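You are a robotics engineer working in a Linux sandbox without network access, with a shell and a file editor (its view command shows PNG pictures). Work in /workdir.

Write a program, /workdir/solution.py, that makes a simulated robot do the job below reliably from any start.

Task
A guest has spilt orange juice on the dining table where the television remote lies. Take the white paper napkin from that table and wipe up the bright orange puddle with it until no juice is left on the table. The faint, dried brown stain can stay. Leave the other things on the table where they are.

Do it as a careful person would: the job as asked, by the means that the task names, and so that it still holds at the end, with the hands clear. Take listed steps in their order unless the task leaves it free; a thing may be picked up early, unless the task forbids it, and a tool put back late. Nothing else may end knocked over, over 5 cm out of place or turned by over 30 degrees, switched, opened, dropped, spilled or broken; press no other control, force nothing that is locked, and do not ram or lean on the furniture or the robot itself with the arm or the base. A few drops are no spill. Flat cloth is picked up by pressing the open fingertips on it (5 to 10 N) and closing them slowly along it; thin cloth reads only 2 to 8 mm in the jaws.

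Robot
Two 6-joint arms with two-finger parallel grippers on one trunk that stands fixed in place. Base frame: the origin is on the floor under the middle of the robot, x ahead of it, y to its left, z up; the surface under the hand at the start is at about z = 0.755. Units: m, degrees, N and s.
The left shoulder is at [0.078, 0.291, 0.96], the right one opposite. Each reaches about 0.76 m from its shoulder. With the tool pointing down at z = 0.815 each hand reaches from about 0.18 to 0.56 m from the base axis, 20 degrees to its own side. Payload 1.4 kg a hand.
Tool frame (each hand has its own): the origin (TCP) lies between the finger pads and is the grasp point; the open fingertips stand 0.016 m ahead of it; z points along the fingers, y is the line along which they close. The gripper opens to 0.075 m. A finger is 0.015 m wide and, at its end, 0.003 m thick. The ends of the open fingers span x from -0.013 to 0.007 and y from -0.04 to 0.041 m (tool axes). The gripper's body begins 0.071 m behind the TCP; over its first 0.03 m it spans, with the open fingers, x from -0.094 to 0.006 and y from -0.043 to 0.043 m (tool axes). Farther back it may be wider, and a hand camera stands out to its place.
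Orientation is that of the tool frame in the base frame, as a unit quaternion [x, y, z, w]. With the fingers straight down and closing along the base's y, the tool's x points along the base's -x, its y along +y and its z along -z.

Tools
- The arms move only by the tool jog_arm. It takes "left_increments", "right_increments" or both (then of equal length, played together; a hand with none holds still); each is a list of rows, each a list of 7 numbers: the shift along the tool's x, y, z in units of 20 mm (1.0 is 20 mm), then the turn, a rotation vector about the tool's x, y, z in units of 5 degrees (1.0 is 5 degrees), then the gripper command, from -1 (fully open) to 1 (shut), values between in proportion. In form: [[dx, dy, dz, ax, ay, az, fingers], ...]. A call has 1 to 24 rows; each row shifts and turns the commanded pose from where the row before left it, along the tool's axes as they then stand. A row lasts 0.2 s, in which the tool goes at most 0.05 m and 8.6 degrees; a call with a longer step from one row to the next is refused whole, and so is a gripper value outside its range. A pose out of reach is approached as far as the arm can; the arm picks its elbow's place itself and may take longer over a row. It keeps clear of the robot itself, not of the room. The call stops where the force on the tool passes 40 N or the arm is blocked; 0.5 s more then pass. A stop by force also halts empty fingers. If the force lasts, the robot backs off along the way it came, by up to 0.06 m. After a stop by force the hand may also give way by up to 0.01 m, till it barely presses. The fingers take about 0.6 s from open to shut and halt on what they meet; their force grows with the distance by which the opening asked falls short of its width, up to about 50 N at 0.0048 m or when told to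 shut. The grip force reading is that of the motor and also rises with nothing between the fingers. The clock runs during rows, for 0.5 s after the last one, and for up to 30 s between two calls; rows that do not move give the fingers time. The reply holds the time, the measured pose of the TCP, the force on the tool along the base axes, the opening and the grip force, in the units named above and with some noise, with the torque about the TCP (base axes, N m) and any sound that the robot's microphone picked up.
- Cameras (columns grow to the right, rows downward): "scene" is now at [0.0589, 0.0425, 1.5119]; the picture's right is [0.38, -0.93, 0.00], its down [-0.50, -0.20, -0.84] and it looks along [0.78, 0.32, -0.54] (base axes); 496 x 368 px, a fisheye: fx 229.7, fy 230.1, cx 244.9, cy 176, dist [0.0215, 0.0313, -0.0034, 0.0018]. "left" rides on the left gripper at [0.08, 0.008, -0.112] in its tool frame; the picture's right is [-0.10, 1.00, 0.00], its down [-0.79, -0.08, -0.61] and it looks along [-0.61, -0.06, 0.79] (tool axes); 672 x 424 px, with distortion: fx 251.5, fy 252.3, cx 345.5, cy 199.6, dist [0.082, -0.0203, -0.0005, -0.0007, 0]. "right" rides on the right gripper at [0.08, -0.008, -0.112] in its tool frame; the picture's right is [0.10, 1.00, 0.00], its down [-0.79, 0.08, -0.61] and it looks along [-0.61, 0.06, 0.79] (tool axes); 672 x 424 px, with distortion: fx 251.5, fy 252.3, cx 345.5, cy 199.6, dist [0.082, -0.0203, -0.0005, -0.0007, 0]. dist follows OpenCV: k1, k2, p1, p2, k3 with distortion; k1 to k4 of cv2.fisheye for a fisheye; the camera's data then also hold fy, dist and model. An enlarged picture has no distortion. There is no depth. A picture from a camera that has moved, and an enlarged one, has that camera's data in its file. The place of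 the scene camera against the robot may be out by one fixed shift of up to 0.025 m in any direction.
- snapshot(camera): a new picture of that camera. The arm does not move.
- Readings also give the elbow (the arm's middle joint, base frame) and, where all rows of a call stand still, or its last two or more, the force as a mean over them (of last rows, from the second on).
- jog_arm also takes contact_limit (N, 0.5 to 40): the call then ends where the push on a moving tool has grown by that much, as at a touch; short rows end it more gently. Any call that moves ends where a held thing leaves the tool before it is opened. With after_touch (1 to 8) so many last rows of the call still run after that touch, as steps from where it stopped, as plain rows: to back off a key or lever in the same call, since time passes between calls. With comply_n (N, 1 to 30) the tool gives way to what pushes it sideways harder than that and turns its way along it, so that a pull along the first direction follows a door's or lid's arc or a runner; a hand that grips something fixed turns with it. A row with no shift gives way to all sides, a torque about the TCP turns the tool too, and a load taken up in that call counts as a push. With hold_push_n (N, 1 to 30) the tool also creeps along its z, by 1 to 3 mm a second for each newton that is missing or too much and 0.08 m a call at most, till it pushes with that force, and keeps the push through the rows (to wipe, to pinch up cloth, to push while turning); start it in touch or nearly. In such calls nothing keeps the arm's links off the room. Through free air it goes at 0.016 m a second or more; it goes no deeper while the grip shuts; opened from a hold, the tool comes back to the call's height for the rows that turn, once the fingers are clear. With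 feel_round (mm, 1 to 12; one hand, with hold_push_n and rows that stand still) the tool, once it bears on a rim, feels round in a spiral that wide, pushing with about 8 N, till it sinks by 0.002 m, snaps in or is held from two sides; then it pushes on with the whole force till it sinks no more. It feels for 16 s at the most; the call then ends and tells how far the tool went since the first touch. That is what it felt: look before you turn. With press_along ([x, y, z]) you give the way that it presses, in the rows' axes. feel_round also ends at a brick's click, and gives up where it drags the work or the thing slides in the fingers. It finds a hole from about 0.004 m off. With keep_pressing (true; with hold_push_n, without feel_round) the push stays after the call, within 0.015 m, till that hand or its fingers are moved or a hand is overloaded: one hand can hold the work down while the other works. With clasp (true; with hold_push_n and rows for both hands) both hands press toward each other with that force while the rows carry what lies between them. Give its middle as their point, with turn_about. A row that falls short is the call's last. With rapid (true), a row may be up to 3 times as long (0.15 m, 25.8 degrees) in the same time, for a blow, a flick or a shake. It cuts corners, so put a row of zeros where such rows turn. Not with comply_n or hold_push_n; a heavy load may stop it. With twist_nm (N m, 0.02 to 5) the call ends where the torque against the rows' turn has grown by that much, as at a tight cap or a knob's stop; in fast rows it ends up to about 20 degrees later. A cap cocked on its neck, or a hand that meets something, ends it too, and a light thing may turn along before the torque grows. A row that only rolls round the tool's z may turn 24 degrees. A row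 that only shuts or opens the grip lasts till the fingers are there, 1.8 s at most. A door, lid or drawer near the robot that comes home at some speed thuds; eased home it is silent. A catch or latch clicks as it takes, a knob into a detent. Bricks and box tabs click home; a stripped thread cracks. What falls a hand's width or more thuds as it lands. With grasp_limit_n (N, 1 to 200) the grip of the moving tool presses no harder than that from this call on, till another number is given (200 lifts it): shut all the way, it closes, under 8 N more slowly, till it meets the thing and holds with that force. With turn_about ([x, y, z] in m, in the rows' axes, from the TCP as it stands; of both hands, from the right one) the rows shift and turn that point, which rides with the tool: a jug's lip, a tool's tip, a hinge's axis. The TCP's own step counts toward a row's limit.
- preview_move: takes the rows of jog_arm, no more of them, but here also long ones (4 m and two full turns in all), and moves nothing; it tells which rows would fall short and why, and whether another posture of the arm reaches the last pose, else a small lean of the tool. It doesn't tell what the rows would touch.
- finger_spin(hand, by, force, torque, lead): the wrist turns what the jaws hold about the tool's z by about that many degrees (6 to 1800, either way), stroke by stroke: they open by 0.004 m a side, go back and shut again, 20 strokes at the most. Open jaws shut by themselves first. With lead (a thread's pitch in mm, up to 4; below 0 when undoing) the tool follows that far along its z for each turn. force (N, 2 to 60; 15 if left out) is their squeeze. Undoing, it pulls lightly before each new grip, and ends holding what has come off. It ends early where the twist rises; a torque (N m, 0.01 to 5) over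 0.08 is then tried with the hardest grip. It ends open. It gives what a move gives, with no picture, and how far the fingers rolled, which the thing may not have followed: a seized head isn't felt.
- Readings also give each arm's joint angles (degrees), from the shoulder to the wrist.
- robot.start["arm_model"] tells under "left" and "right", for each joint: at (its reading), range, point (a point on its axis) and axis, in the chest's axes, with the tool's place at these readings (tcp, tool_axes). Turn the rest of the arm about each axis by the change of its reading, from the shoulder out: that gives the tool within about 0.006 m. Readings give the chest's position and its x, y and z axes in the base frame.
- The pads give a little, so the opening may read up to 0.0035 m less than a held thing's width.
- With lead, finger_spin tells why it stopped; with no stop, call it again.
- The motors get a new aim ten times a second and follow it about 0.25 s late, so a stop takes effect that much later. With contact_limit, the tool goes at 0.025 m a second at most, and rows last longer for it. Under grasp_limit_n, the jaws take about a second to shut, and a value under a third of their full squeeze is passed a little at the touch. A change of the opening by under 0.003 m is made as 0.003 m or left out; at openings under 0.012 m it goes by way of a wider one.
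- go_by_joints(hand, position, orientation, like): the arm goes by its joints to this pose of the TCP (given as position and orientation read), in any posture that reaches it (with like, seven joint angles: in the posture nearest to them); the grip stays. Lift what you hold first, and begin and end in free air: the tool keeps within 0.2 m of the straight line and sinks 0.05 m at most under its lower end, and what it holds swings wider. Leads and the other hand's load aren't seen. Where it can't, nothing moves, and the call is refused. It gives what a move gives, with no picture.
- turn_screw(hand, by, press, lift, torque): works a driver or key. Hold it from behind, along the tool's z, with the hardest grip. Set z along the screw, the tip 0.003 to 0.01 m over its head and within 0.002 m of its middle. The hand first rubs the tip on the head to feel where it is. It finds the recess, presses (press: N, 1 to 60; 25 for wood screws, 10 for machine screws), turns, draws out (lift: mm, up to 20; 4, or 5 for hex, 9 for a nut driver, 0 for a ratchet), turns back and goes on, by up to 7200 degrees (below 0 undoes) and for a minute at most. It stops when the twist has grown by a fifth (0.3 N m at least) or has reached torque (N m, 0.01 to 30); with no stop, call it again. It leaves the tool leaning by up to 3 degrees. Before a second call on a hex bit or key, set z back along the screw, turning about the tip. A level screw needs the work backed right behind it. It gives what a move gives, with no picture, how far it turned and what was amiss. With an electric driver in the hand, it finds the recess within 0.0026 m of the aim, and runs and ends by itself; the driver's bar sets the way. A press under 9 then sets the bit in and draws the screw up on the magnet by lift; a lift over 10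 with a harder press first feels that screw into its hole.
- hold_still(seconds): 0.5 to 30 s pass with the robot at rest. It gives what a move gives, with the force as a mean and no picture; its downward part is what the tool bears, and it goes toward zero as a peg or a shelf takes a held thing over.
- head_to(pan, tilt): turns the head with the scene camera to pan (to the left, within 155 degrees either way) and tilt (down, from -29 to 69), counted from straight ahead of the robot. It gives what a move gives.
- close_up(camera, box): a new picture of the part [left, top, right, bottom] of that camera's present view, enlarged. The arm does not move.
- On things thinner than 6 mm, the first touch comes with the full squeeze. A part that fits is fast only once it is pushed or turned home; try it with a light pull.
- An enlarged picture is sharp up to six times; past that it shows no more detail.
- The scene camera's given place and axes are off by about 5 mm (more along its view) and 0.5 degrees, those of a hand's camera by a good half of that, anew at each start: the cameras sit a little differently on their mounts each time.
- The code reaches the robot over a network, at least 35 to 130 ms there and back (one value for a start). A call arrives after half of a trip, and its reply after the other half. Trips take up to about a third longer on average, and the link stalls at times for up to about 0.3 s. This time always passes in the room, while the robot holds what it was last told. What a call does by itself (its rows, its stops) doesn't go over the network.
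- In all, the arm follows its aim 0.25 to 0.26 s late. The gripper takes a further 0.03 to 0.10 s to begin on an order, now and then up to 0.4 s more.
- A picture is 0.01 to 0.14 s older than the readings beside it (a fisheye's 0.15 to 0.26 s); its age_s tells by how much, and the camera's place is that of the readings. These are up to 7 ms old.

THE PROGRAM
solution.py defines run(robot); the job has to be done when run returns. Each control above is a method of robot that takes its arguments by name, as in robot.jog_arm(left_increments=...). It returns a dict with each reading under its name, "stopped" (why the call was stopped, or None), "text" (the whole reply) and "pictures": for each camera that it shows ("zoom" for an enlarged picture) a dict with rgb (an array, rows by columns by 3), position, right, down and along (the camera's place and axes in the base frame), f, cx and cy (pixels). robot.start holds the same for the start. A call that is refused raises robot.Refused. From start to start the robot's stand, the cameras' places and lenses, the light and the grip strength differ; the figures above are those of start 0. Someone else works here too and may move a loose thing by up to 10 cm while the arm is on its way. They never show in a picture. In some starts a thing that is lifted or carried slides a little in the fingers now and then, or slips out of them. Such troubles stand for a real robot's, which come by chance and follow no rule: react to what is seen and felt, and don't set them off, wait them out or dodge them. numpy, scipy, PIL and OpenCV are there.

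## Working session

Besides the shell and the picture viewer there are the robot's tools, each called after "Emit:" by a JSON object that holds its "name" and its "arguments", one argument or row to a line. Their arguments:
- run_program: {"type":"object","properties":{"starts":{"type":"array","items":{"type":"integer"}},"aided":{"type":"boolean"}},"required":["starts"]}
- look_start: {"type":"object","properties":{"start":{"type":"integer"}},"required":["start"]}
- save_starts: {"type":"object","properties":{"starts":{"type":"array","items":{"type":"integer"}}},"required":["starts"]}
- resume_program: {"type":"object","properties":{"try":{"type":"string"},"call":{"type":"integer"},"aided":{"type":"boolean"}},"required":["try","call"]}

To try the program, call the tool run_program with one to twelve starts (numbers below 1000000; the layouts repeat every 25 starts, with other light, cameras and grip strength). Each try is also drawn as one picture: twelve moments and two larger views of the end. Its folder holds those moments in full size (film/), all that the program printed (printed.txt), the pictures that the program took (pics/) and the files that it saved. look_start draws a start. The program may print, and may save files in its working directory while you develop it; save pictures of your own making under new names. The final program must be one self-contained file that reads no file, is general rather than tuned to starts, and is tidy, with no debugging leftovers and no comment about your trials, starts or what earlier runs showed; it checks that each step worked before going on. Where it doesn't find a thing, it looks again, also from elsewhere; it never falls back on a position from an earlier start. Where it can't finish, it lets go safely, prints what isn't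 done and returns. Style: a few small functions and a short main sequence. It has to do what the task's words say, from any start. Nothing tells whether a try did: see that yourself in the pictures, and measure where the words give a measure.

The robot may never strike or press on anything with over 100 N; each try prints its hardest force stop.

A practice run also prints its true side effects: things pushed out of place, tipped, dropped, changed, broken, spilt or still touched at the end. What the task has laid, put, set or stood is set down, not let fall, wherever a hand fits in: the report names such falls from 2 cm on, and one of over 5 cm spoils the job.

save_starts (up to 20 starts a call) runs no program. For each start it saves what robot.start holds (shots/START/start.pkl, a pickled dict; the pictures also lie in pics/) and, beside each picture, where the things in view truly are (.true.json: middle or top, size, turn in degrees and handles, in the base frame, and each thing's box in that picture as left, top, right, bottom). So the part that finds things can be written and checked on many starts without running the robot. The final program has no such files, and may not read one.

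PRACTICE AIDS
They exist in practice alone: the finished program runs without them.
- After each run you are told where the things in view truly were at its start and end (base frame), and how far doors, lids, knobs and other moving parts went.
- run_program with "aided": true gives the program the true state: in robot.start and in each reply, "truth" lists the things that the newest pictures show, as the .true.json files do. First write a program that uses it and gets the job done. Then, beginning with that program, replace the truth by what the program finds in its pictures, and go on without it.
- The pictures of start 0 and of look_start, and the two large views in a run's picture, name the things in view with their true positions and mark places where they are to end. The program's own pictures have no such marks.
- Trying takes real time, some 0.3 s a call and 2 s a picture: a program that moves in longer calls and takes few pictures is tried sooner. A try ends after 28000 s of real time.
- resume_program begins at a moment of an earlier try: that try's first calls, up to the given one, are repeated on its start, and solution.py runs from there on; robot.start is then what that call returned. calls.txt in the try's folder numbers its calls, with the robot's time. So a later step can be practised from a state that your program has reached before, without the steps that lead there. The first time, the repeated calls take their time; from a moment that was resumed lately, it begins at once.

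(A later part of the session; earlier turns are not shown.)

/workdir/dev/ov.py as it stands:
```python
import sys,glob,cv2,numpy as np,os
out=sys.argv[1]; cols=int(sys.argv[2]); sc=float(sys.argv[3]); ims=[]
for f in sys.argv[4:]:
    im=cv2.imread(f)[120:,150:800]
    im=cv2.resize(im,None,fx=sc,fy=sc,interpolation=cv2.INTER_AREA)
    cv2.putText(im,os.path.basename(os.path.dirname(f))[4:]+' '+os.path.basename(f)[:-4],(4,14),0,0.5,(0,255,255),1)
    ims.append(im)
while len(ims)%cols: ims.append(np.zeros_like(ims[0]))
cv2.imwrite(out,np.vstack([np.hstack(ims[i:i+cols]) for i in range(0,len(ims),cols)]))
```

Emit:
{"name": "run_program", "arguments": {
  "starts": [9,10,11,12,13,14]
}}

```text
start 9: the program ran to its end; ended at 145 s after 95 calls; force stops 0; side effects: left napkin was laid on the spill, not wiped over it; picture: runs/013_start9/film.png
truly, at the start (base frame, m): paper napkin middle [0.651, 0.143, 0.755], its own corners [[0.577, 0.02, 0.755], [0.769, 0.066, 0.755], [0.724, 0.259, 0.757], [0.532, 0.214, 0.755]], 100% lying open; remote power button middle [0.322, 0.134, 0.778], slid to -0.0 (shut 0.0, open 0.003); remote channel up button middle [0.328, 0.095, 0.778], slid to -0.0 (shut 0.0, open 0.003); remote channel down button middle [0.332, 0.066, 0.778], slid to -0.0 (shut 0.0, open 0.003); television remote middle [0.33, 0.08, 0.765], turned 8.0 degrees; dollar coin middle [0.27, -0.12, 0.756], turned 20.0 degrees; remote volume down button middle [0.339, 0.015, 0.778], slid to -0.0 (shut 0.0, open 0.003); remote volume up button middle [0.336, 0.037, 0.778], slid to -0.0 (shut 0.0, open 0.003); dollar coin middle [0.26, -0.2, 0.756], turned 80.0 degrees; plastic juice cup middle [0.35, -0.35, 0.801], turned 0.0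 degrees
truly, at the end (base frame, m): paper napkin middle [0.684, 0.131, 0.755], its own corners [[0.581, 0.03, 0.755], [0.778, 0.026, 0.755], [0.783, 0.224, 0.757], [0.587, 0.229, 0.755]], 100% lying open; plastic juice cup middle [0.35, -0.35, 0.801], turned 0.0 degrees; dollar coin middle [0.26, -0.2, 0.756], turned 80.0 degrees; remote power button middle [0.322, 0.134, 0.778], slid to -0.0 (shut 0.0, open 0.003); remote channel up button middle [0.328, 0.095, 0.778], slid to -0.0 (shut 0.0, open 0.003); dollar coin middle [0.27, -0.12, 0.756], turned 20.0 degrees; television remote middle [0.33, 0.08, 0.765], turned 8.0 degrees; breakfast roll middle [0.6, -0.432, 0.778]; remote channel down button middle [0.332, 0.066, 0.778], slid to -0.0 (shut 0.0, open 0.003); used breakfast plate middle [0.6, -0.43, 0.762], turned 0.0 degrees; remote volume up button middle [0.336, 0.037, 0.778], slid to -0.0 (shut 0.0, open 0.003)
truly, parts that move: remote power button slides from 0 (shut) to 3 (open) mm: -0 at the start, -0 to -0 on the way, -0 at the end; remote channel up button slides from 0 (shut) to 3 (open) mm: -0 at the start, -0 to -0 on the way, -0 at the end; remote channel down button slides from 0 (shut) to 3 (open) mm: -0 at the start, -0 to -0 on the way, -0 at the end; remote volume down button slides from 0 (shut) to 3 (open) mm: -0 at the start, -0 to -0 on the way, -0 at the end; remote volume up button slides from 0 (shut) to 3 (open) mm: -0 at the start, -0 to -0 on the way, -0 at the end
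Trying again: something lies under the fingertips.
Trying again: something lies under the fingertips.
Trying again: something lies under the fingertips.
Trying again: something lies under the fingertips.
Trying again: something lies under the fingertips.
Trying again: something lies under the fingertips.
Trying again: something lies under the fingertips.
Trying again: something lies under the fingertips.
Trying again: something lies under the fingertips.
Trying again: something lies under the fingertips.
Trying again: something lies under the fingertips.
Trying again: something lies under the fingertips.
Not done: the juice may not all be wiped up, as the napkin could not be kept in hand until the table was clean.

start 10: the program ran to its end; ended at 229 s after 154 calls; force stops 0; side effects: none; picture: runs/013_start10/film.png
truly, at the start (base frame, m): paper napkin middle [0.651, 0.043, 0.755], its own corners [[0.577, -0.08, 0.755], [0.769, -0.034, 0.755], [0.724, 0.159, 0.757], [0.532, 0.114, 0.755]], 100% lying open; remote volume down button middle [0.339, -0.085, 0.778], slid to -0.0 (shut 0.0, open 0.003); remote power button middle [0.322, 0.034, 0.778], slid to -0.0 (shut 0.0, open 0.003); remote volume up button middle [0.336, -0.063, 0.778], slid to -0.0 (shut 0.0, open 0.003); dollar coin middle [0.27, -0.22, 0.756], turned 20.0 degrees; remote channel down button middle [0.332, -0.034, 0.778], slid to -0.0 (shut 0.0, open 0.003); remote channel up button middle [0.328, -0.005, 0.778], slid to -0.0 (shut 0.0, open 0.003); television remote middle [0.33, -0.02, 0.765], turned 8.0 degrees; dollar coin middle [0.26, -0.3, 0.756], turned 80.0 degrees; plastic juice cup middle [0.35, -0.45, 0.801], turned 0.0 degrees
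truly, at the end (base frame, m): paper napkin middle [0.559, 0.092, 0.767], its own corners [[0.544, 0.071, 0.762], [0.619, 0.062, 0.755], [0.561, 0.125, 0.757], [0.526, 0.064, 0.755]], 19% lying open; plastic juice cup middle [0.35, -0.45, 0.801], turned 0.0 degrees; dollar coin middle [0.26, -0.3, 0.756], turned 80.0 degrees; dollar coin middle [0.27, -0.22, 0.756], turned 20.0 degrees; remote volume down button middle [0.339, -0.085, 0.778], slid to -0.0 (shut 0.0, open 0.003); breakfast roll middle [0.6, -0.532, 0.778]; remote volume up button middle [0.336, -0.063, 0.778], slid to -0.0 (shut 0.0, open 0.003); used breakfast plate middle [0.6, -0.53, 0.762], turned 0.0 degrees; remote channel down button middle [0.332, -0.034, 0.778], slid to -0.0 (shut 0.0, open 0.003); remote power button middle [0.322, 0.034, 0.778], slid to -0.0 (shut 0.0, open 0.003)
truly, parts that move: remote volume down button slides from 0 (shut) to 3 (open) mm: -0 at the start, -0 to -0 on the way, -0 at the end; remote power button slides from 0 (shut) to 3 (open) mm: -0 at the start, -0 to -0 on the way, -0 at the end; remote volume up button slides from 0 (shut) to 3 (open) mm: -0 at the start, -0 to -0 on the way, -0 at the end; remote channel down button slides from 0 (shut) to 3 (open) mm: -0 at the start, -0 to -0 on the way, -0 at the end; remote channel up button slides from 0 (shut) to 3 (open) mm: -0 at the start, -0 to -0 on the way, -0 at the end
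Trying again: the napkin slipped out of the fingers.
Done: the juice is wiped up and the napkin lies on the table again.

start 11: the program ran to its end; ended at 239 s after 161 calls; force stops 0; side effects: none; picture: runs/013_start11/film.png
truly, at the start (base frame, m): paper napkin middle [0.651, 0.093, 0.755], its own corners [[0.577, -0.03, 0.755], [0.769, 0.016, 0.755], [0.724, 0.209, 0.757], [0.532, 0.164, 0.755]], 100% lying open; remote power button middle [0.322, 0.084, 0.778], slid to -0.0 (shut 0.0, open 0.003); remote channel up button middle [0.328, 0.045, 0.778], slid to -0.0 (shut 0.0, open 0.003); remote channel down button middle [0.332, 0.016, 0.778], slid to -0.0 (shut 0.0, open 0.003); dollar coin middle [0.27, -0.17, 0.756], turned 20.0 degrees; remote volume down button middle [0.339, -0.035, 0.778], slid to -0.0 (shut 0.0, open 0.003); television remote middle [0.33, 0.03, 0.765], turned 8.0 degrees; remote volume up button middle [0.336, -0.013, 0.778], slid to -0.0 (shut 0.0, open 0.003); dollar coin middle [0.26, -0.25, 0.756], turned 80.0 degrees; plastic juice cup middle [0.35, -0.4, 0.801], turned 0.0 degrees
truly, at the end (base frame, m): paper napkin middle [0.554, 0.12, 0.766], its own corners [[0.595, 0.074, 0.758], [0.58, 0.147, 0.755], [0.558, 0.122, 0.756], [0.578, 0.102, 0.756]], 20% lying open; plastic juice cup middle [0.35, -0.4, 0.801], turned 0.0 degrees; dollar coin middle [0.26, -0.25, 0.756], turned 80.0 degrees; dollar coin middle [0.27, -0.17, 0.756], turned 20.0 degrees; remote power button middle [0.322, 0.084, 0.778], slid to -0.0 (shut 0.0, open 0.003); breakfast roll middle [0.6, -0.482, 0.778]; used breakfast plate middle [0.6, -0.48, 0.762], turned 0.0 degrees; remote channel up button middle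 [0.328, 0.045, 0.778], slid to -0.0 (shut 0.0, open 0.003)
truly, parts that move: remote power button slides from 0 (shut) to 3 (open) mm: -0 at the start, -0 to -0 on the way, -0 at the end; remote channel up button slides from 0 (shut) to 3 (open) mm: -0 at the start, -0 to -0 on the way, -0 at the end; remote channel down button slides from 0 (shut) to 3 (open) mm: -0 at the start, -0 to -0 on the way, -0 at the end; remote volume down button slides from 0 (shut) to 3 (open) mm: -0 at the start, -0 to -0 on the way, -0 at the end; remote volume up button slides from 0 (shut) to 3 (open) mm: -0 at the start, -0 to -0 on the way, -0 at the end
Trying again: the napkin slipped out of the fingers.
Done: the juice is wiped up and the napkin lies on the table again.

start 12: the program ran to its end; ended at 236 s after 151 calls; force stops 0; side effects: none; picture: runs/013_start12/film.png
truly, at the start (base frame, m): paper napkin middle [0.651, 0.143, 0.755], its own corners [[0.577, 0.02, 0.755], [0.769, 0.066, 0.755], [0.724, 0.259, 0.757], [0.532, 0.214, 0.755]], 100% lying open; remote power button middle [0.322, 0.134, 0.778], slid to -0.0 (shut 0.0, open 0.003); remote channel up button middle [0.328, 0.095, 0.778], slid to -0.0 (shut 0.0, open 0.003); remote channel down button middle [0.332, 0.066, 0.778], slid to -0.0 (shut 0.0, open 0.003); television remote middle [0.33, 0.08, 0.765], turned 8.0 degrees; dollar coin middle [0.27, -0.12, 0.756], turned 20.0 degrees; remote volume up button middle [0.336, 0.037, 0.778], slid to -0.0 (shut 0.0, open 0.003); dollar coin middle [0.26, -0.2, 0.756], turned 80.0 degrees; remote volume down button middle [0.339, 0.015, 0.778], slid to -0.0 (shut 0.0, open 0.003); plastic juice cup middle [0.35,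 -0.35, 0.801], turned 0.0 degrees; breakfast roll middle [0.6, -0.432, 0.778]; used breakfast plate middle [0.6, -0.43, 0.762], turned 0.0 degrees
truly, at the end (base frame, m): paper napkin middle [0.57, 0.14, 0.764], its own corners [[0.632, 0.105, 0.755], [0.602, 0.216, 0.755], [0.599, 0.112, 0.775], [0.614, 0.149, 0.762]], 22% lying open; plastic juice cup middle [0.35, -0.35, 0.801], turned 0.0 degrees; dollar coin middle [0.26, -0.2, 0.756], turned 80.0 degrees; remote power button middle [0.322, 0.134, 0.778], slid to -0.0 (shut 0.0, open 0.003); remote channel up button middle [0.328, 0.095, 0.778], slid to -0.0 (shut 0.0, open 0.003); dollar coin middle [0.27, -0.12, 0.756], turned 20.0 degrees; breakfast roll middle [0.6, -0.432, 0.778]; television remote middle [0.33, 0.08, 0.765], turned 8.0 degrees; remote channel down button middle [0.332, 0.066, 0.778], slid to -0.0 (shut 0.0, open 0.003); used breakfast plate middle [0.6, -0.43, 0.762], turned 0.0 degrees; remote volume up button middle [0.336, 0.037, 0.778], slid to -0.0 (shut 0.0, open 0.003)
truly, parts that move: remote power button slides from 0 (shut) to 3 (open) mm: -0 at the start, -0 to -0 on the way, -0 at the end; remote channel up button slides from 0 (shut) to 3 (open) mm: -0 at the start, -0 to -0 on the way, -0 at the end; remote channel down button slides from 0 (shut) to 3 (open) mm: -0 at the start, -0 to -0 on the way, -0 at the end; remote volume up button slides from 0 (shut) to 3 (open) mm: -0 at the start, -0 to -0 on the way, -0 at the end; remote volume down button slides from 0 (shut) to 3 (open) mm: -0 at the start, -0 to -0 on the way, -0 at the end
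Trying again: the napkin slipped out of the fingers.
Done: the juice is wiped up and the napkin lies on the table again.

start 13: the program ran to its end; ended at 267 s after 162 calls; force stops 0; side effects: none; picture: runs/013_start13/film.png
truly, at the start (base frame, m): paper napkin middle [0.651, 0.043, 0.755], its own corners [[0.577, -0.08, 0.755], [0.769, -0.034, 0.755], [0.724, 0.159, 0.757], [0.532, 0.114, 0.755]], 100% lying open; remote power button middle [0.322, 0.034, 0.778], slid to -0.0 (shut 0.0, open 0.003); remote channel up button middle [0.328, -0.005, 0.778], slid to -0.0 (shut 0.0, open 0.003); remote channel down button middle [0.332, -0.034, 0.778], slid to -0.0 (shut 0.0, open 0.003); television remote middle [0.33, -0.02, 0.765], turned 8.0 degrees; remote volume up button middle [0.336, -0.063, 0.778], slid to -0.0 (shut 0.0, open 0.003); remote volume down button middle [0.339, -0.085, 0.778], slid to -0.0 (shut 0.0, open 0.003); dollar coin middle [0.27, -0.22, 0.756], turned 20.0 degrees; dollar coin middle [0.26, -0.3, 0.756], turned 80.0 degrees; plastic juice cup middle [0.35, -0.45, 0.801], turned 0.0 degrees; breakfast roll middle [0.6, -0.532, 0.778]; used breakfast plate middle [0.6, -0.53, 0.762], turned 0.0 degrees
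truly, at the end (base frame, m): paper napkin middle [0.558, 0.091, 0.765], its own corners [[0.616, 0.042, 0.759], [0.606, 0.1, 0.755], [0.545, 0.091, 0.764], [0.593, 0.088, 0.755]], 18% lying open; plastic juice cup middle [0.35, -0.45, 0.801], turned 0.0 degrees; dollar coin middle [0.26, -0.3, 0.756], turned 80.0 degrees; dollar coin middle [0.27, -0.22, 0.756], turned 20.0 degrees; remote volume down button middle [0.339, -0.085, 0.778], slid to -0.0 (shut 0.0, open 0.003); breakfast roll middle [0.6, -0.532, 0.778]; used breakfast plate middle [0.6, -0.53, 0.762], turned 0.0 degrees; remote volume up button middle [0.336, -0.063, 0.778], slid to -0.0 (shut 0.0, open 0.003); remote power button middle [0.322, 0.034, 0.778], slid to -0.0 (shut 0.0, open 0.003)
truly, parts that move: remote power button slides from 0 (shut) to 3 (open) mm: -0 at the start, -0 to -0 on the way, -0 at the end; remote channel up button slides from 0 (shut) to 3 (open) mm: -0 at the start, -0 to -0 on the way, -0 at the end; remote channel down button slides from 0 (shut) to 3 (open) mm: -0 at the start, -0 to -0 on the way, -0 at the end; remote volume up button slides from 0 (shut) to 3 (open) mm: -0 at the start, -0 to -0 on the way, -0 at the end; remote volume down button slides from 0 (shut) to 3 (open) mm: -0 at the start, -0 to -0 on the way, -0 at the end
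Trying again: the napkin slipped out of the fingers.
Done: the juice is wiped up and the napkin lies on the table again.

start 14: the program ran to its end; ended at 257 s after 168 calls; force stops 0; side effects: none; picture: runs/013_start14/film.png
truly, at the start (base frame, m): paper napkin middle [0.651, 0.093, 0.755], its own corners [[0.577, -0.03, 0.755], [0.769, 0.016, 0.755], [0.724, 0.209, 0.757], [0.532, 0.164, 0.755]], 100% lying open; remote power button middle [0.322, 0.084, 0.778], slid to -0.0 (shut 0.0, open 0.003); remote channel up button middle [0.328, 0.045, 0.778], slid to -0.0 (shut 0.0, open 0.003); remote channel down button middle [0.332, 0.016, 0.778], slid to -0.0 (shut 0.0, open 0.003); television remote middle [0.33, 0.03, 0.765], turned 8.0 degrees; remote volume up button middle [0.336, -0.013, 0.778], slid to -0.0 (shut 0.0, open 0.003); remote volume down button middle [0.339, -0.035, 0.778], slid to -0.0 (shut 0.0, open 0.003); dollar coin middle [0.27, -0.17, 0.756], turned 20.0 degrees; dollar coin middle [0.26, -0.25, 0.756], turned 80.0 degrees; plastic juice cup middle [0.35, -0.4, 0.801], turned 0.0 degrees
truly, at the end (base frame, m): paper napkin middle [0.543, 0.148, 0.771], its own corners [[0.564, 0.153, 0.761], [0.548, 0.154, 0.762], [0.528, 0.168, 0.755], [0.563, 0.128, 0.758]], 13% lying open; plastic juice cup middle [0.35, -0.4, 0.801], turned 0.0 degrees; dollar coin middle [0.26, -0.25, 0.756], turned 80.0 degrees; dollar coin middle [0.27, -0.17, 0.756], turned 20.0 degrees; remote power button middle [0.322, 0.084, 0.778], slid to -0.0 (shut 0.0, open 0.003); breakfast roll middle [0.6, -0.482, 0.778]; used breakfast plate middle [0.6, -0.48, 0.762], turned 0.0 degrees; remote channel up button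 middle [0.328, 0.045, 0.778], slid to -0.0 (shut 0.0, open 0.003); remote volume down button middle [0.339, -0.035, 0.778], slid to -0.0 (shut 0.0, open 0.003)
truly, parts that move: remote power button slides from 0 (shut) to 3 (open) mm: -0 at the start, -0 to -0 on the way, -0 at the end; remote channel up button slides from 0 (shut) to 3 (open) mm: -0 at the start, -0 to -0 on the way, -0 at the end; remote channel down button slides from 0 (shut) to 3 (open) mm: -0 at the start, -0 to -0 on the way, -0 at the end; remote volume up button slides from 0 (shut) to 3 (open) mm: -0 at the start, -0 to -0 on the way, -0 at the end; remote volume down button slides from 0 (shut) to 3 (open) mm: -0 at the start, -0 to -0 on the way, -0 at the end
Trying again: the napkin slipped out of the fingers.
Trying again: stopped in row 15 (left hand): the held thing left the tool; the commanded pose is now the measured one.
Done: the juice is wiped up and the napkin lies on the table again.
```

```bash
cd /workdir; sed -n 1,28p runs/013_start9/log.txt | cut -c1-150; echo ....; grep -n "##\|^level \|^napkin" runs/013_start14/log.txt | cut -c1-110; n=$(grep -n "held thing" runs/013_start14/log.txt | head -1 | cut -d: -f1); sed -n "$((n-12)),$((n+8))p" runs/013_start14/log.txt | cut -c1-150
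```

```text
1 t=2.0 l n=7 tip=[0.2694 0.42   0.9795] lean=15 F=[3.5, 0.0, 1.3] mF= gap=0.0749 
2 t=4.1 r n=8 tip=[ 0.2663 -0.4177  0.9782] lean=14 F=[-2.0, 2.7, -1.5] mF= gap=0.0749 
13 t=9.1 l n=1 tip=[0.2691 0.4202 0.9793] lean=15 F=[1.5, 0.8, 1.6] mF=1.18 gap=0.0749 
napkin [0.67  0.145] 0.041145999999999995
15 t=13.2 l n=16 tip=[0.6335 0.1561 0.7902] lean=29 F=[-13.4, 4.2, 1.0] mF= gap=0.0749 
level0 0.0
17 t=15.0 l n=4 tip=[0.6483 0.153  0.7781] lean=33 F=[5.3, -1.5, 6.3] mF= gap=0.0749 
18 t=16.1 l n=3 tip=[0.6484 0.153  0.7777] lean=33 F=[-0.5, 0.0, 7.6] mF=7.7 gap=0.0749 
## Trying again: something lies under the fingertips.
19 t=17.5 l n=4 tip=[0.6375 0.1558 0.8075] lean=30 F=[-5.3, 0.8, 0.2] mF= gap=0.0749 
20 t=20.2 l n=11 tip=[0.2722 0.4188 0.9758] lean=14 F=[1.6, 0.3, -1.9] mF= gap=0.0749 
napkin [0.672 0.145] 0.041181999999999996
22 t=24.1 l n=16 tip=[0.6293 0.1566 0.7835] lean=28 F=[-10.4, 3.9, 0.0] mF= gap=0.0749 
level0 0.0
24 t=26.1 l n=4 tip=[0.6492 0.1531 0.7782] lean=34 F=[1.3, -1.0, 7.0] mF= gap=0.0749 
25 t=27.3 l n=3 tip=[0.6492 0.153  0.7779] lean=34 F=[-3.2, 1.1, 8.0] mF=8.06 gap=0.0749 
## Trying again: something lies under the fingertips.
26 t=28.6 l n=4 tip=[0.6395 0.154  0.8094] lean=30 F=[-12.3, 2.6, 0.7] mF= gap=0.0749 
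27 t=31.4 l n=11 tip=[0.2727 0.4221 0.9787] lean=14 F=[-0.1, -1.0, -1.0] mF= gap=0.0749 
napkin [0.681 0.142] 0.041255
29 t=35.3 l n=16 tip=[0.6257 0.1612 0.7795] lean=28 F=[3.5, 0.2, -0.1] mF= gap=0.0749 
level0 0.0
31 t=37.1 l n=4 tip=[0.6488 0.1574 0.7771] lean=34 F=[-4.5, 0.0, 9.6] mF= gap=0.0749 
32 t=38.2 l n=3 tip=[0.6489 0.1573 0.7772] lean=34 F=[-6.3, 0.1, 9.3] mF=9.49 gap=0.0749 
## Trying again: something lies under the fingertips.
33 t=39.6 l n=4 tip=[0.6361 0.1599 0.8002] lean=29 F=[-14.4, 1.4, 0.2] mF= gap=0.0749 
34 t=42.4 l n=11 tip=[0.2722 0.4198 0.977 ] lean=13 F=[4.3, 1.1, 1.5] mF= gap=0.0749 
napkin [0.691 0.135] 0.041398
....
4:napkin [0.663 0.105] 0.042294
21:level -0.9 spot [0.622 0.121]
33:## After 0 rounds, 60.04 cm2 of juice are to be seen.
44:## FORCED OPEN
46:## Trying again: the napkin slipped out of the fingers.
49:napkin [0.493 0.004] 0.007918
64:level -3.7 spot [0.496 0.007]
69:## Trying again: stopped in row 15 (left hand): the held thing left the tool; the commanded pose is now the
72:napkin [0.509 0.013] 0.007913
89:level -1.6 spot [ 0.508 -0.004]
101:## After 1 rounds, 10.22 cm2 of juice are to be seen.
119:## After 2 rounds, 0.00 cm2 of juice are to be seen.
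135:## After 3 rounds, 0.00 cm2 of juice are to be seen.
143:napkin [0.56 0.16] 0.005294
144:## Done: the juice is wiped up and the napkin lies on the table again.
67 t=102.3 l n=1 tip=[0.4976 0.0014 0.7589] lean=16 F=[4.6, -2.3, 7.4] mF= gap=0.0747 
68 t=103.1 l n=1 tip=[0.4977 0.0009 0.7608] lean=16 F=[0.0, 1.2, 8.4] mF= gap=0.0747 
69 t=103.9 l n=1 tip=[4.981e-01 3.000e-04 7.642e-01] lean=17 F=[1.4, 0.0, 6.8] mF= gap=0.0744 
70 t=104.7 l n=1 tip=[0.4993 0.0024 0.7629] lean=16 F=[6.5, -5.3, 7.9] mF= gap=0.0744 
71 t=105.6 l n=1 tip=[0.4992 0.0022 0.7608] lean=16 F=[7.3, -3.8, 7.0] mF= gap=0.0744 
72 t=106.4 l n=1 tip=[0.4991 0.0021 0.7588] lean=16 F=[0.8, 0.0, 5.1] mF= gap=0.0747 
73 t=107.2 l n=1 tip=[0.4992 0.0022 0.7589] lean=17 F=[-7.8, 3.0, 5.8] mF= gap=0.0744 
74 t=108.0 l n=1 tip=[0.4996 0.0027 0.7614] lean=18 F=[-9.1, 4.4, 6.7] mF= gap=0.0744 
level -3.7 spot [0.496 0.007]
75 t=109.0 l n=2 tip=[0.4903 0.0116 0.7674] lean=14 F=[0.7, -0.3, -1.7] mF= gap=0.0747 
76 t=110.4 l n=4 tip=[0.4974 0.0055 0.759 ] lean=16 F=[2.8, -2.0, 7.2] mF= gap=0.0744 
77 t=111.6 l n=3 tip=[0.4973 0.0056 0.759 ] lean=16 F=[2.4, -1.7, 6.7] mF=7.08 gap=0.0747 
78 t=119.4 l n=17 tip=[ 0.4987 -0.007   0.7599] lean=18 F=[1.4, -0.5, 0.6] mF=5.32 gap=0.0048 stopped in row 15 (left hand): the held thing left the t
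## Trying again: stopped in row 15 (left hand): the held thing left the tool; the commanded pose is now the measured one.
79 t=120.8 l n=4 tip=[ 0.4956 -0.0043  0.826 ] lean=17 F=[-4.5, 1.9, -2.0] mF= gap=0.003 
80 t=123.8 l n=12 tip=[0.2674 0.4201 0.9852] lean=15 F=[-2.0, -2.3, -4.7] mF= gap=0.0747 
napkin [0.509 0.013] 0.007913
82 t=128.3 l n=17 tip=[ 0.5114 -0.0042  0.799 ] lean=20 F=[-2.4, 2.1, 1.5] mF= gap=0.0747 
level0 -3.7000000000000366
84 t=130.2 l n=4 tip=[ 0.5136 -0.0055  0.7632] lean=22 F=[-13.2, 7.3, 4.8] mF= gap=0.0747 
85 t=131.4 l n=3 tip=[ 0.5136 -0.0054  0.7634] lean=22 F=[-8.5, 3.3, 4.1] mF=3.18 gap=0.0747 
```

```bash
cd /workdir && for d in runs/011* runs/012* runs/013*; do echo -n "$(basename $d) "; awk '/^level0/{f=1;next} f&&/mF=[-0-9]/{print $5,$6,$7,$8,$9,$(NF-1); exit}' $d/log.txt; done; ls runs/013_start9/film; grep -n "tip=" runs/013_start9/log.txt | grep "n=3 " | cut -c1-110 | tail -5
```

```text
011_start0 tip=[0.6378 0.1424 0.7615] lean=32 F=[-5.5, mF=3.66
012_start1 tip=[0.6116 0.0569 0.7675] lean=33 F=[-2.0, mF=5.44
012_start2 tip=[0.6297 0.1084 0.7649] lean=32 F=[-3.3, mF=4.56
012_start3 tip=[0.6437 0.1508 0.7705] lean=33 F=[-2.7, mF=5.75
012_start4 tip=[0.5818 0.0762 0.7614] lean=25 F=[-3.3, mF=0.82
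012_start5 tip=[0.6277 0.1121 0.7588] lean=31 F=[-1.9, mF=3.44
012_start6 tip=[0.6442 0.1621 0.7668] lean=32 F=[-6.9, mF=5.81
012_start7 tip=[0.6109 0.0667 0.7614] lean=31 F=[-6.5, mF=4.57
012_start8 tip=[0.6297 0.1094 0.7604] lean=32 F=[0.3, mF=3.96
013_start10 tip=[0.6081 0.0596 0.7611] lean=32 F=[0.2, mF=3.84
013_start11 tip=[0.6295 0.1131 0.7615] lean=32 F=[-6.4, mF=4.31
013_start12 tip=[0.6399 0.1378 0.7691] lean=33 F=[-7.7, mF=5.51
013_start13 tip=[0.6146 0.0675 0.7668] lean=32 F=[-5.6, mF=5.76
013_start14 tip=[0.6315 0.1193 0.7605] lean=32 F=[-6.9, mF=4.06
013_start9 tip=[0.6484 0.153 0.7777] lean=33 F=[-0.5, mF=7.7
00_0s.png
01_7s.png
02_26s.png
03_37s.png
04_48s.png
05_59s.png
06_76s.png
07_87s.png
08_99s.png
09_111s.png
10_133s.png
11_145s.png
62:65 t=94.4 l n=3 tip=[0.7214 0.1305 0.7804] lean=43 F=[-5.2, 2.4, 4.9] mF=5.24 gap=0.0 
69:71 t=106.0 l n=3 tip=[0.7185 0.1299 0.7813] lean=42 F=[-8.2, 2.0, 2.9] mF=3.62 gap=0.0 
77:78 t=117.7 l n=3 tip=[0.6449 0.1562 0.7783] lean=33 F=[-7.3, 1.4, 5.3] mF=5.85 gap=0.0749 
85:85 t=128.8 l n=3 tip=[0.6506 0.1573 0.7789] lean=34 F=[-5.1, 1.0, 6.8] mF=6.89 gap=0.0746 
93:92 t=139.7 l n=3 tip=[0.6523 0.162  0.7777] lean=34 F=[-5.9, 0.8, 8.7] mF=8.26 gap=0.0746 
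```

View /workdir/runs/013_start9/film.png

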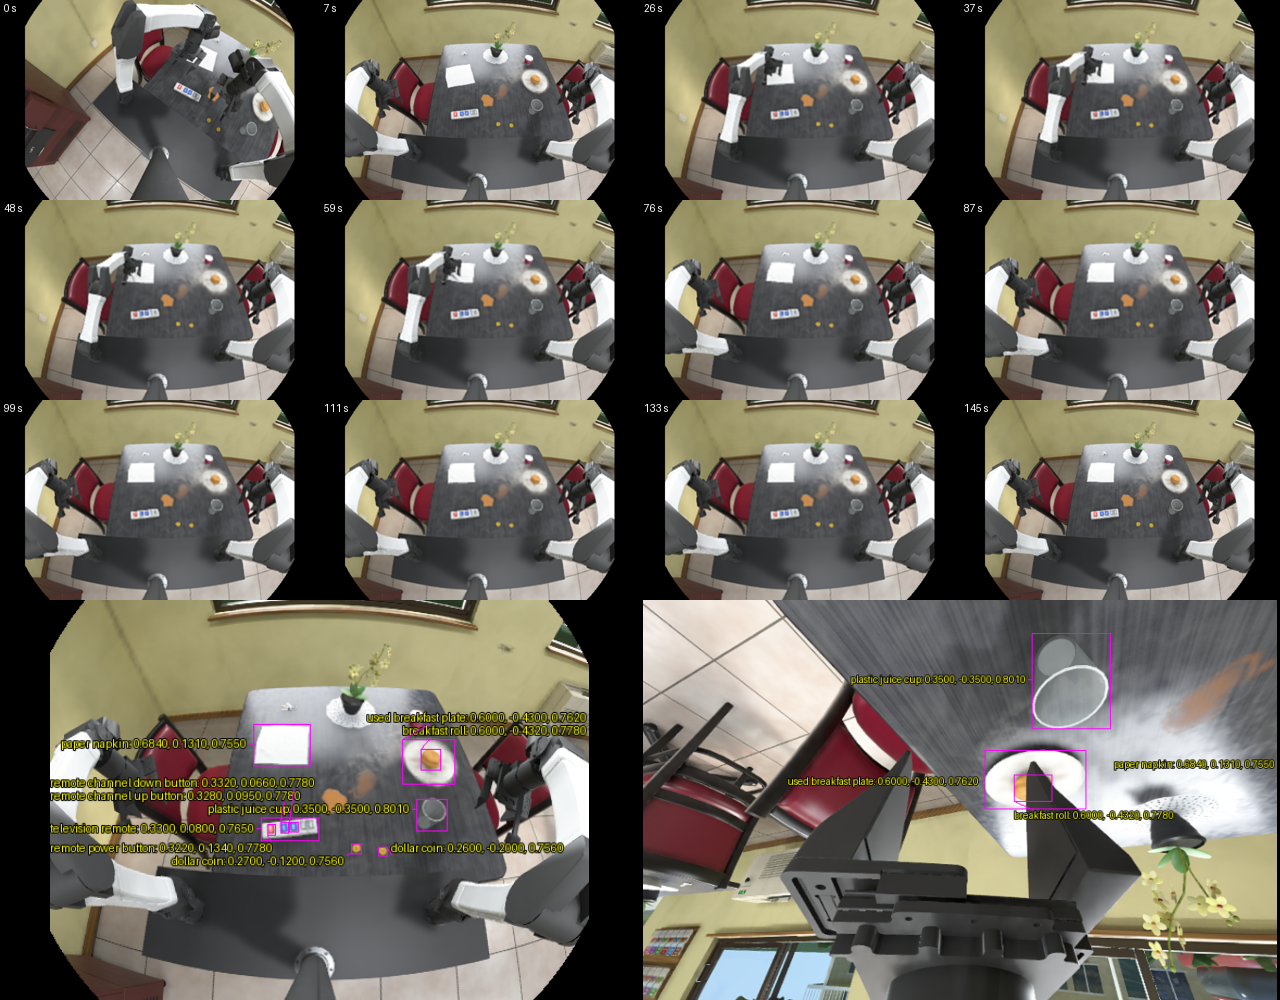

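```bash
cd /workdir && python3 dev/ov.py dev/t.png 5 0.5 $(for s in 10 11 12 13 14; do ls runs/013_start$s/d*_napkin.jpg | tail -2 | head -1; done) $(for s in 10 11 12 13 14; do ls runs/013_start$s/d*_moved*.jpg | tail -1; done) $(for s in 10 11 12 13 14; do ls runs/013_start$s/d*_juice.jpg | tail -1; done); for s in 10 11 12 13; do grep -E "^##|^level " runs/013_start$s/log.txt | sed 's/## After \([0-9]*\) rounds, \([0-9.]*\) cm2.*/r\1:\2/' | cut -c1-22| tr '\n' ';' ; echo; done
```

```text
level -1.1 spot [0.6  ;## FORCED OPEN;## Trying again: the n;level -0.8 spot [0.533;r0:62.90;r1:11.88;r2:0.00;r3:0.00;## Done: the juice is ;
level -0.1 spot [0.62 ;r0:58.39;## FORCED OPEN;## Trying again: the n;level -0.1 spot [ 0.56;r0:62.15;r1:22.40;r2:0.00;r3:0.00;## Done: the juice is ;
level 0.3 spot [0.628 ;r0:57.17;## FORCED OPEN;## Trying again: the n;level -0.8 spot [ 0.49;r0:25.52;r1:0.00;r2:0.00;r3:0.00;## Done: the juice is ;
level -0.6 spot [0.604;r0:58.56;## FORCED OPEN;## Trying again: the n;level -1.1 spot [ 0.46;r0:5.46;r1:4.18;r2:0.00;r3:0.00;## Done: the juice is ;
```

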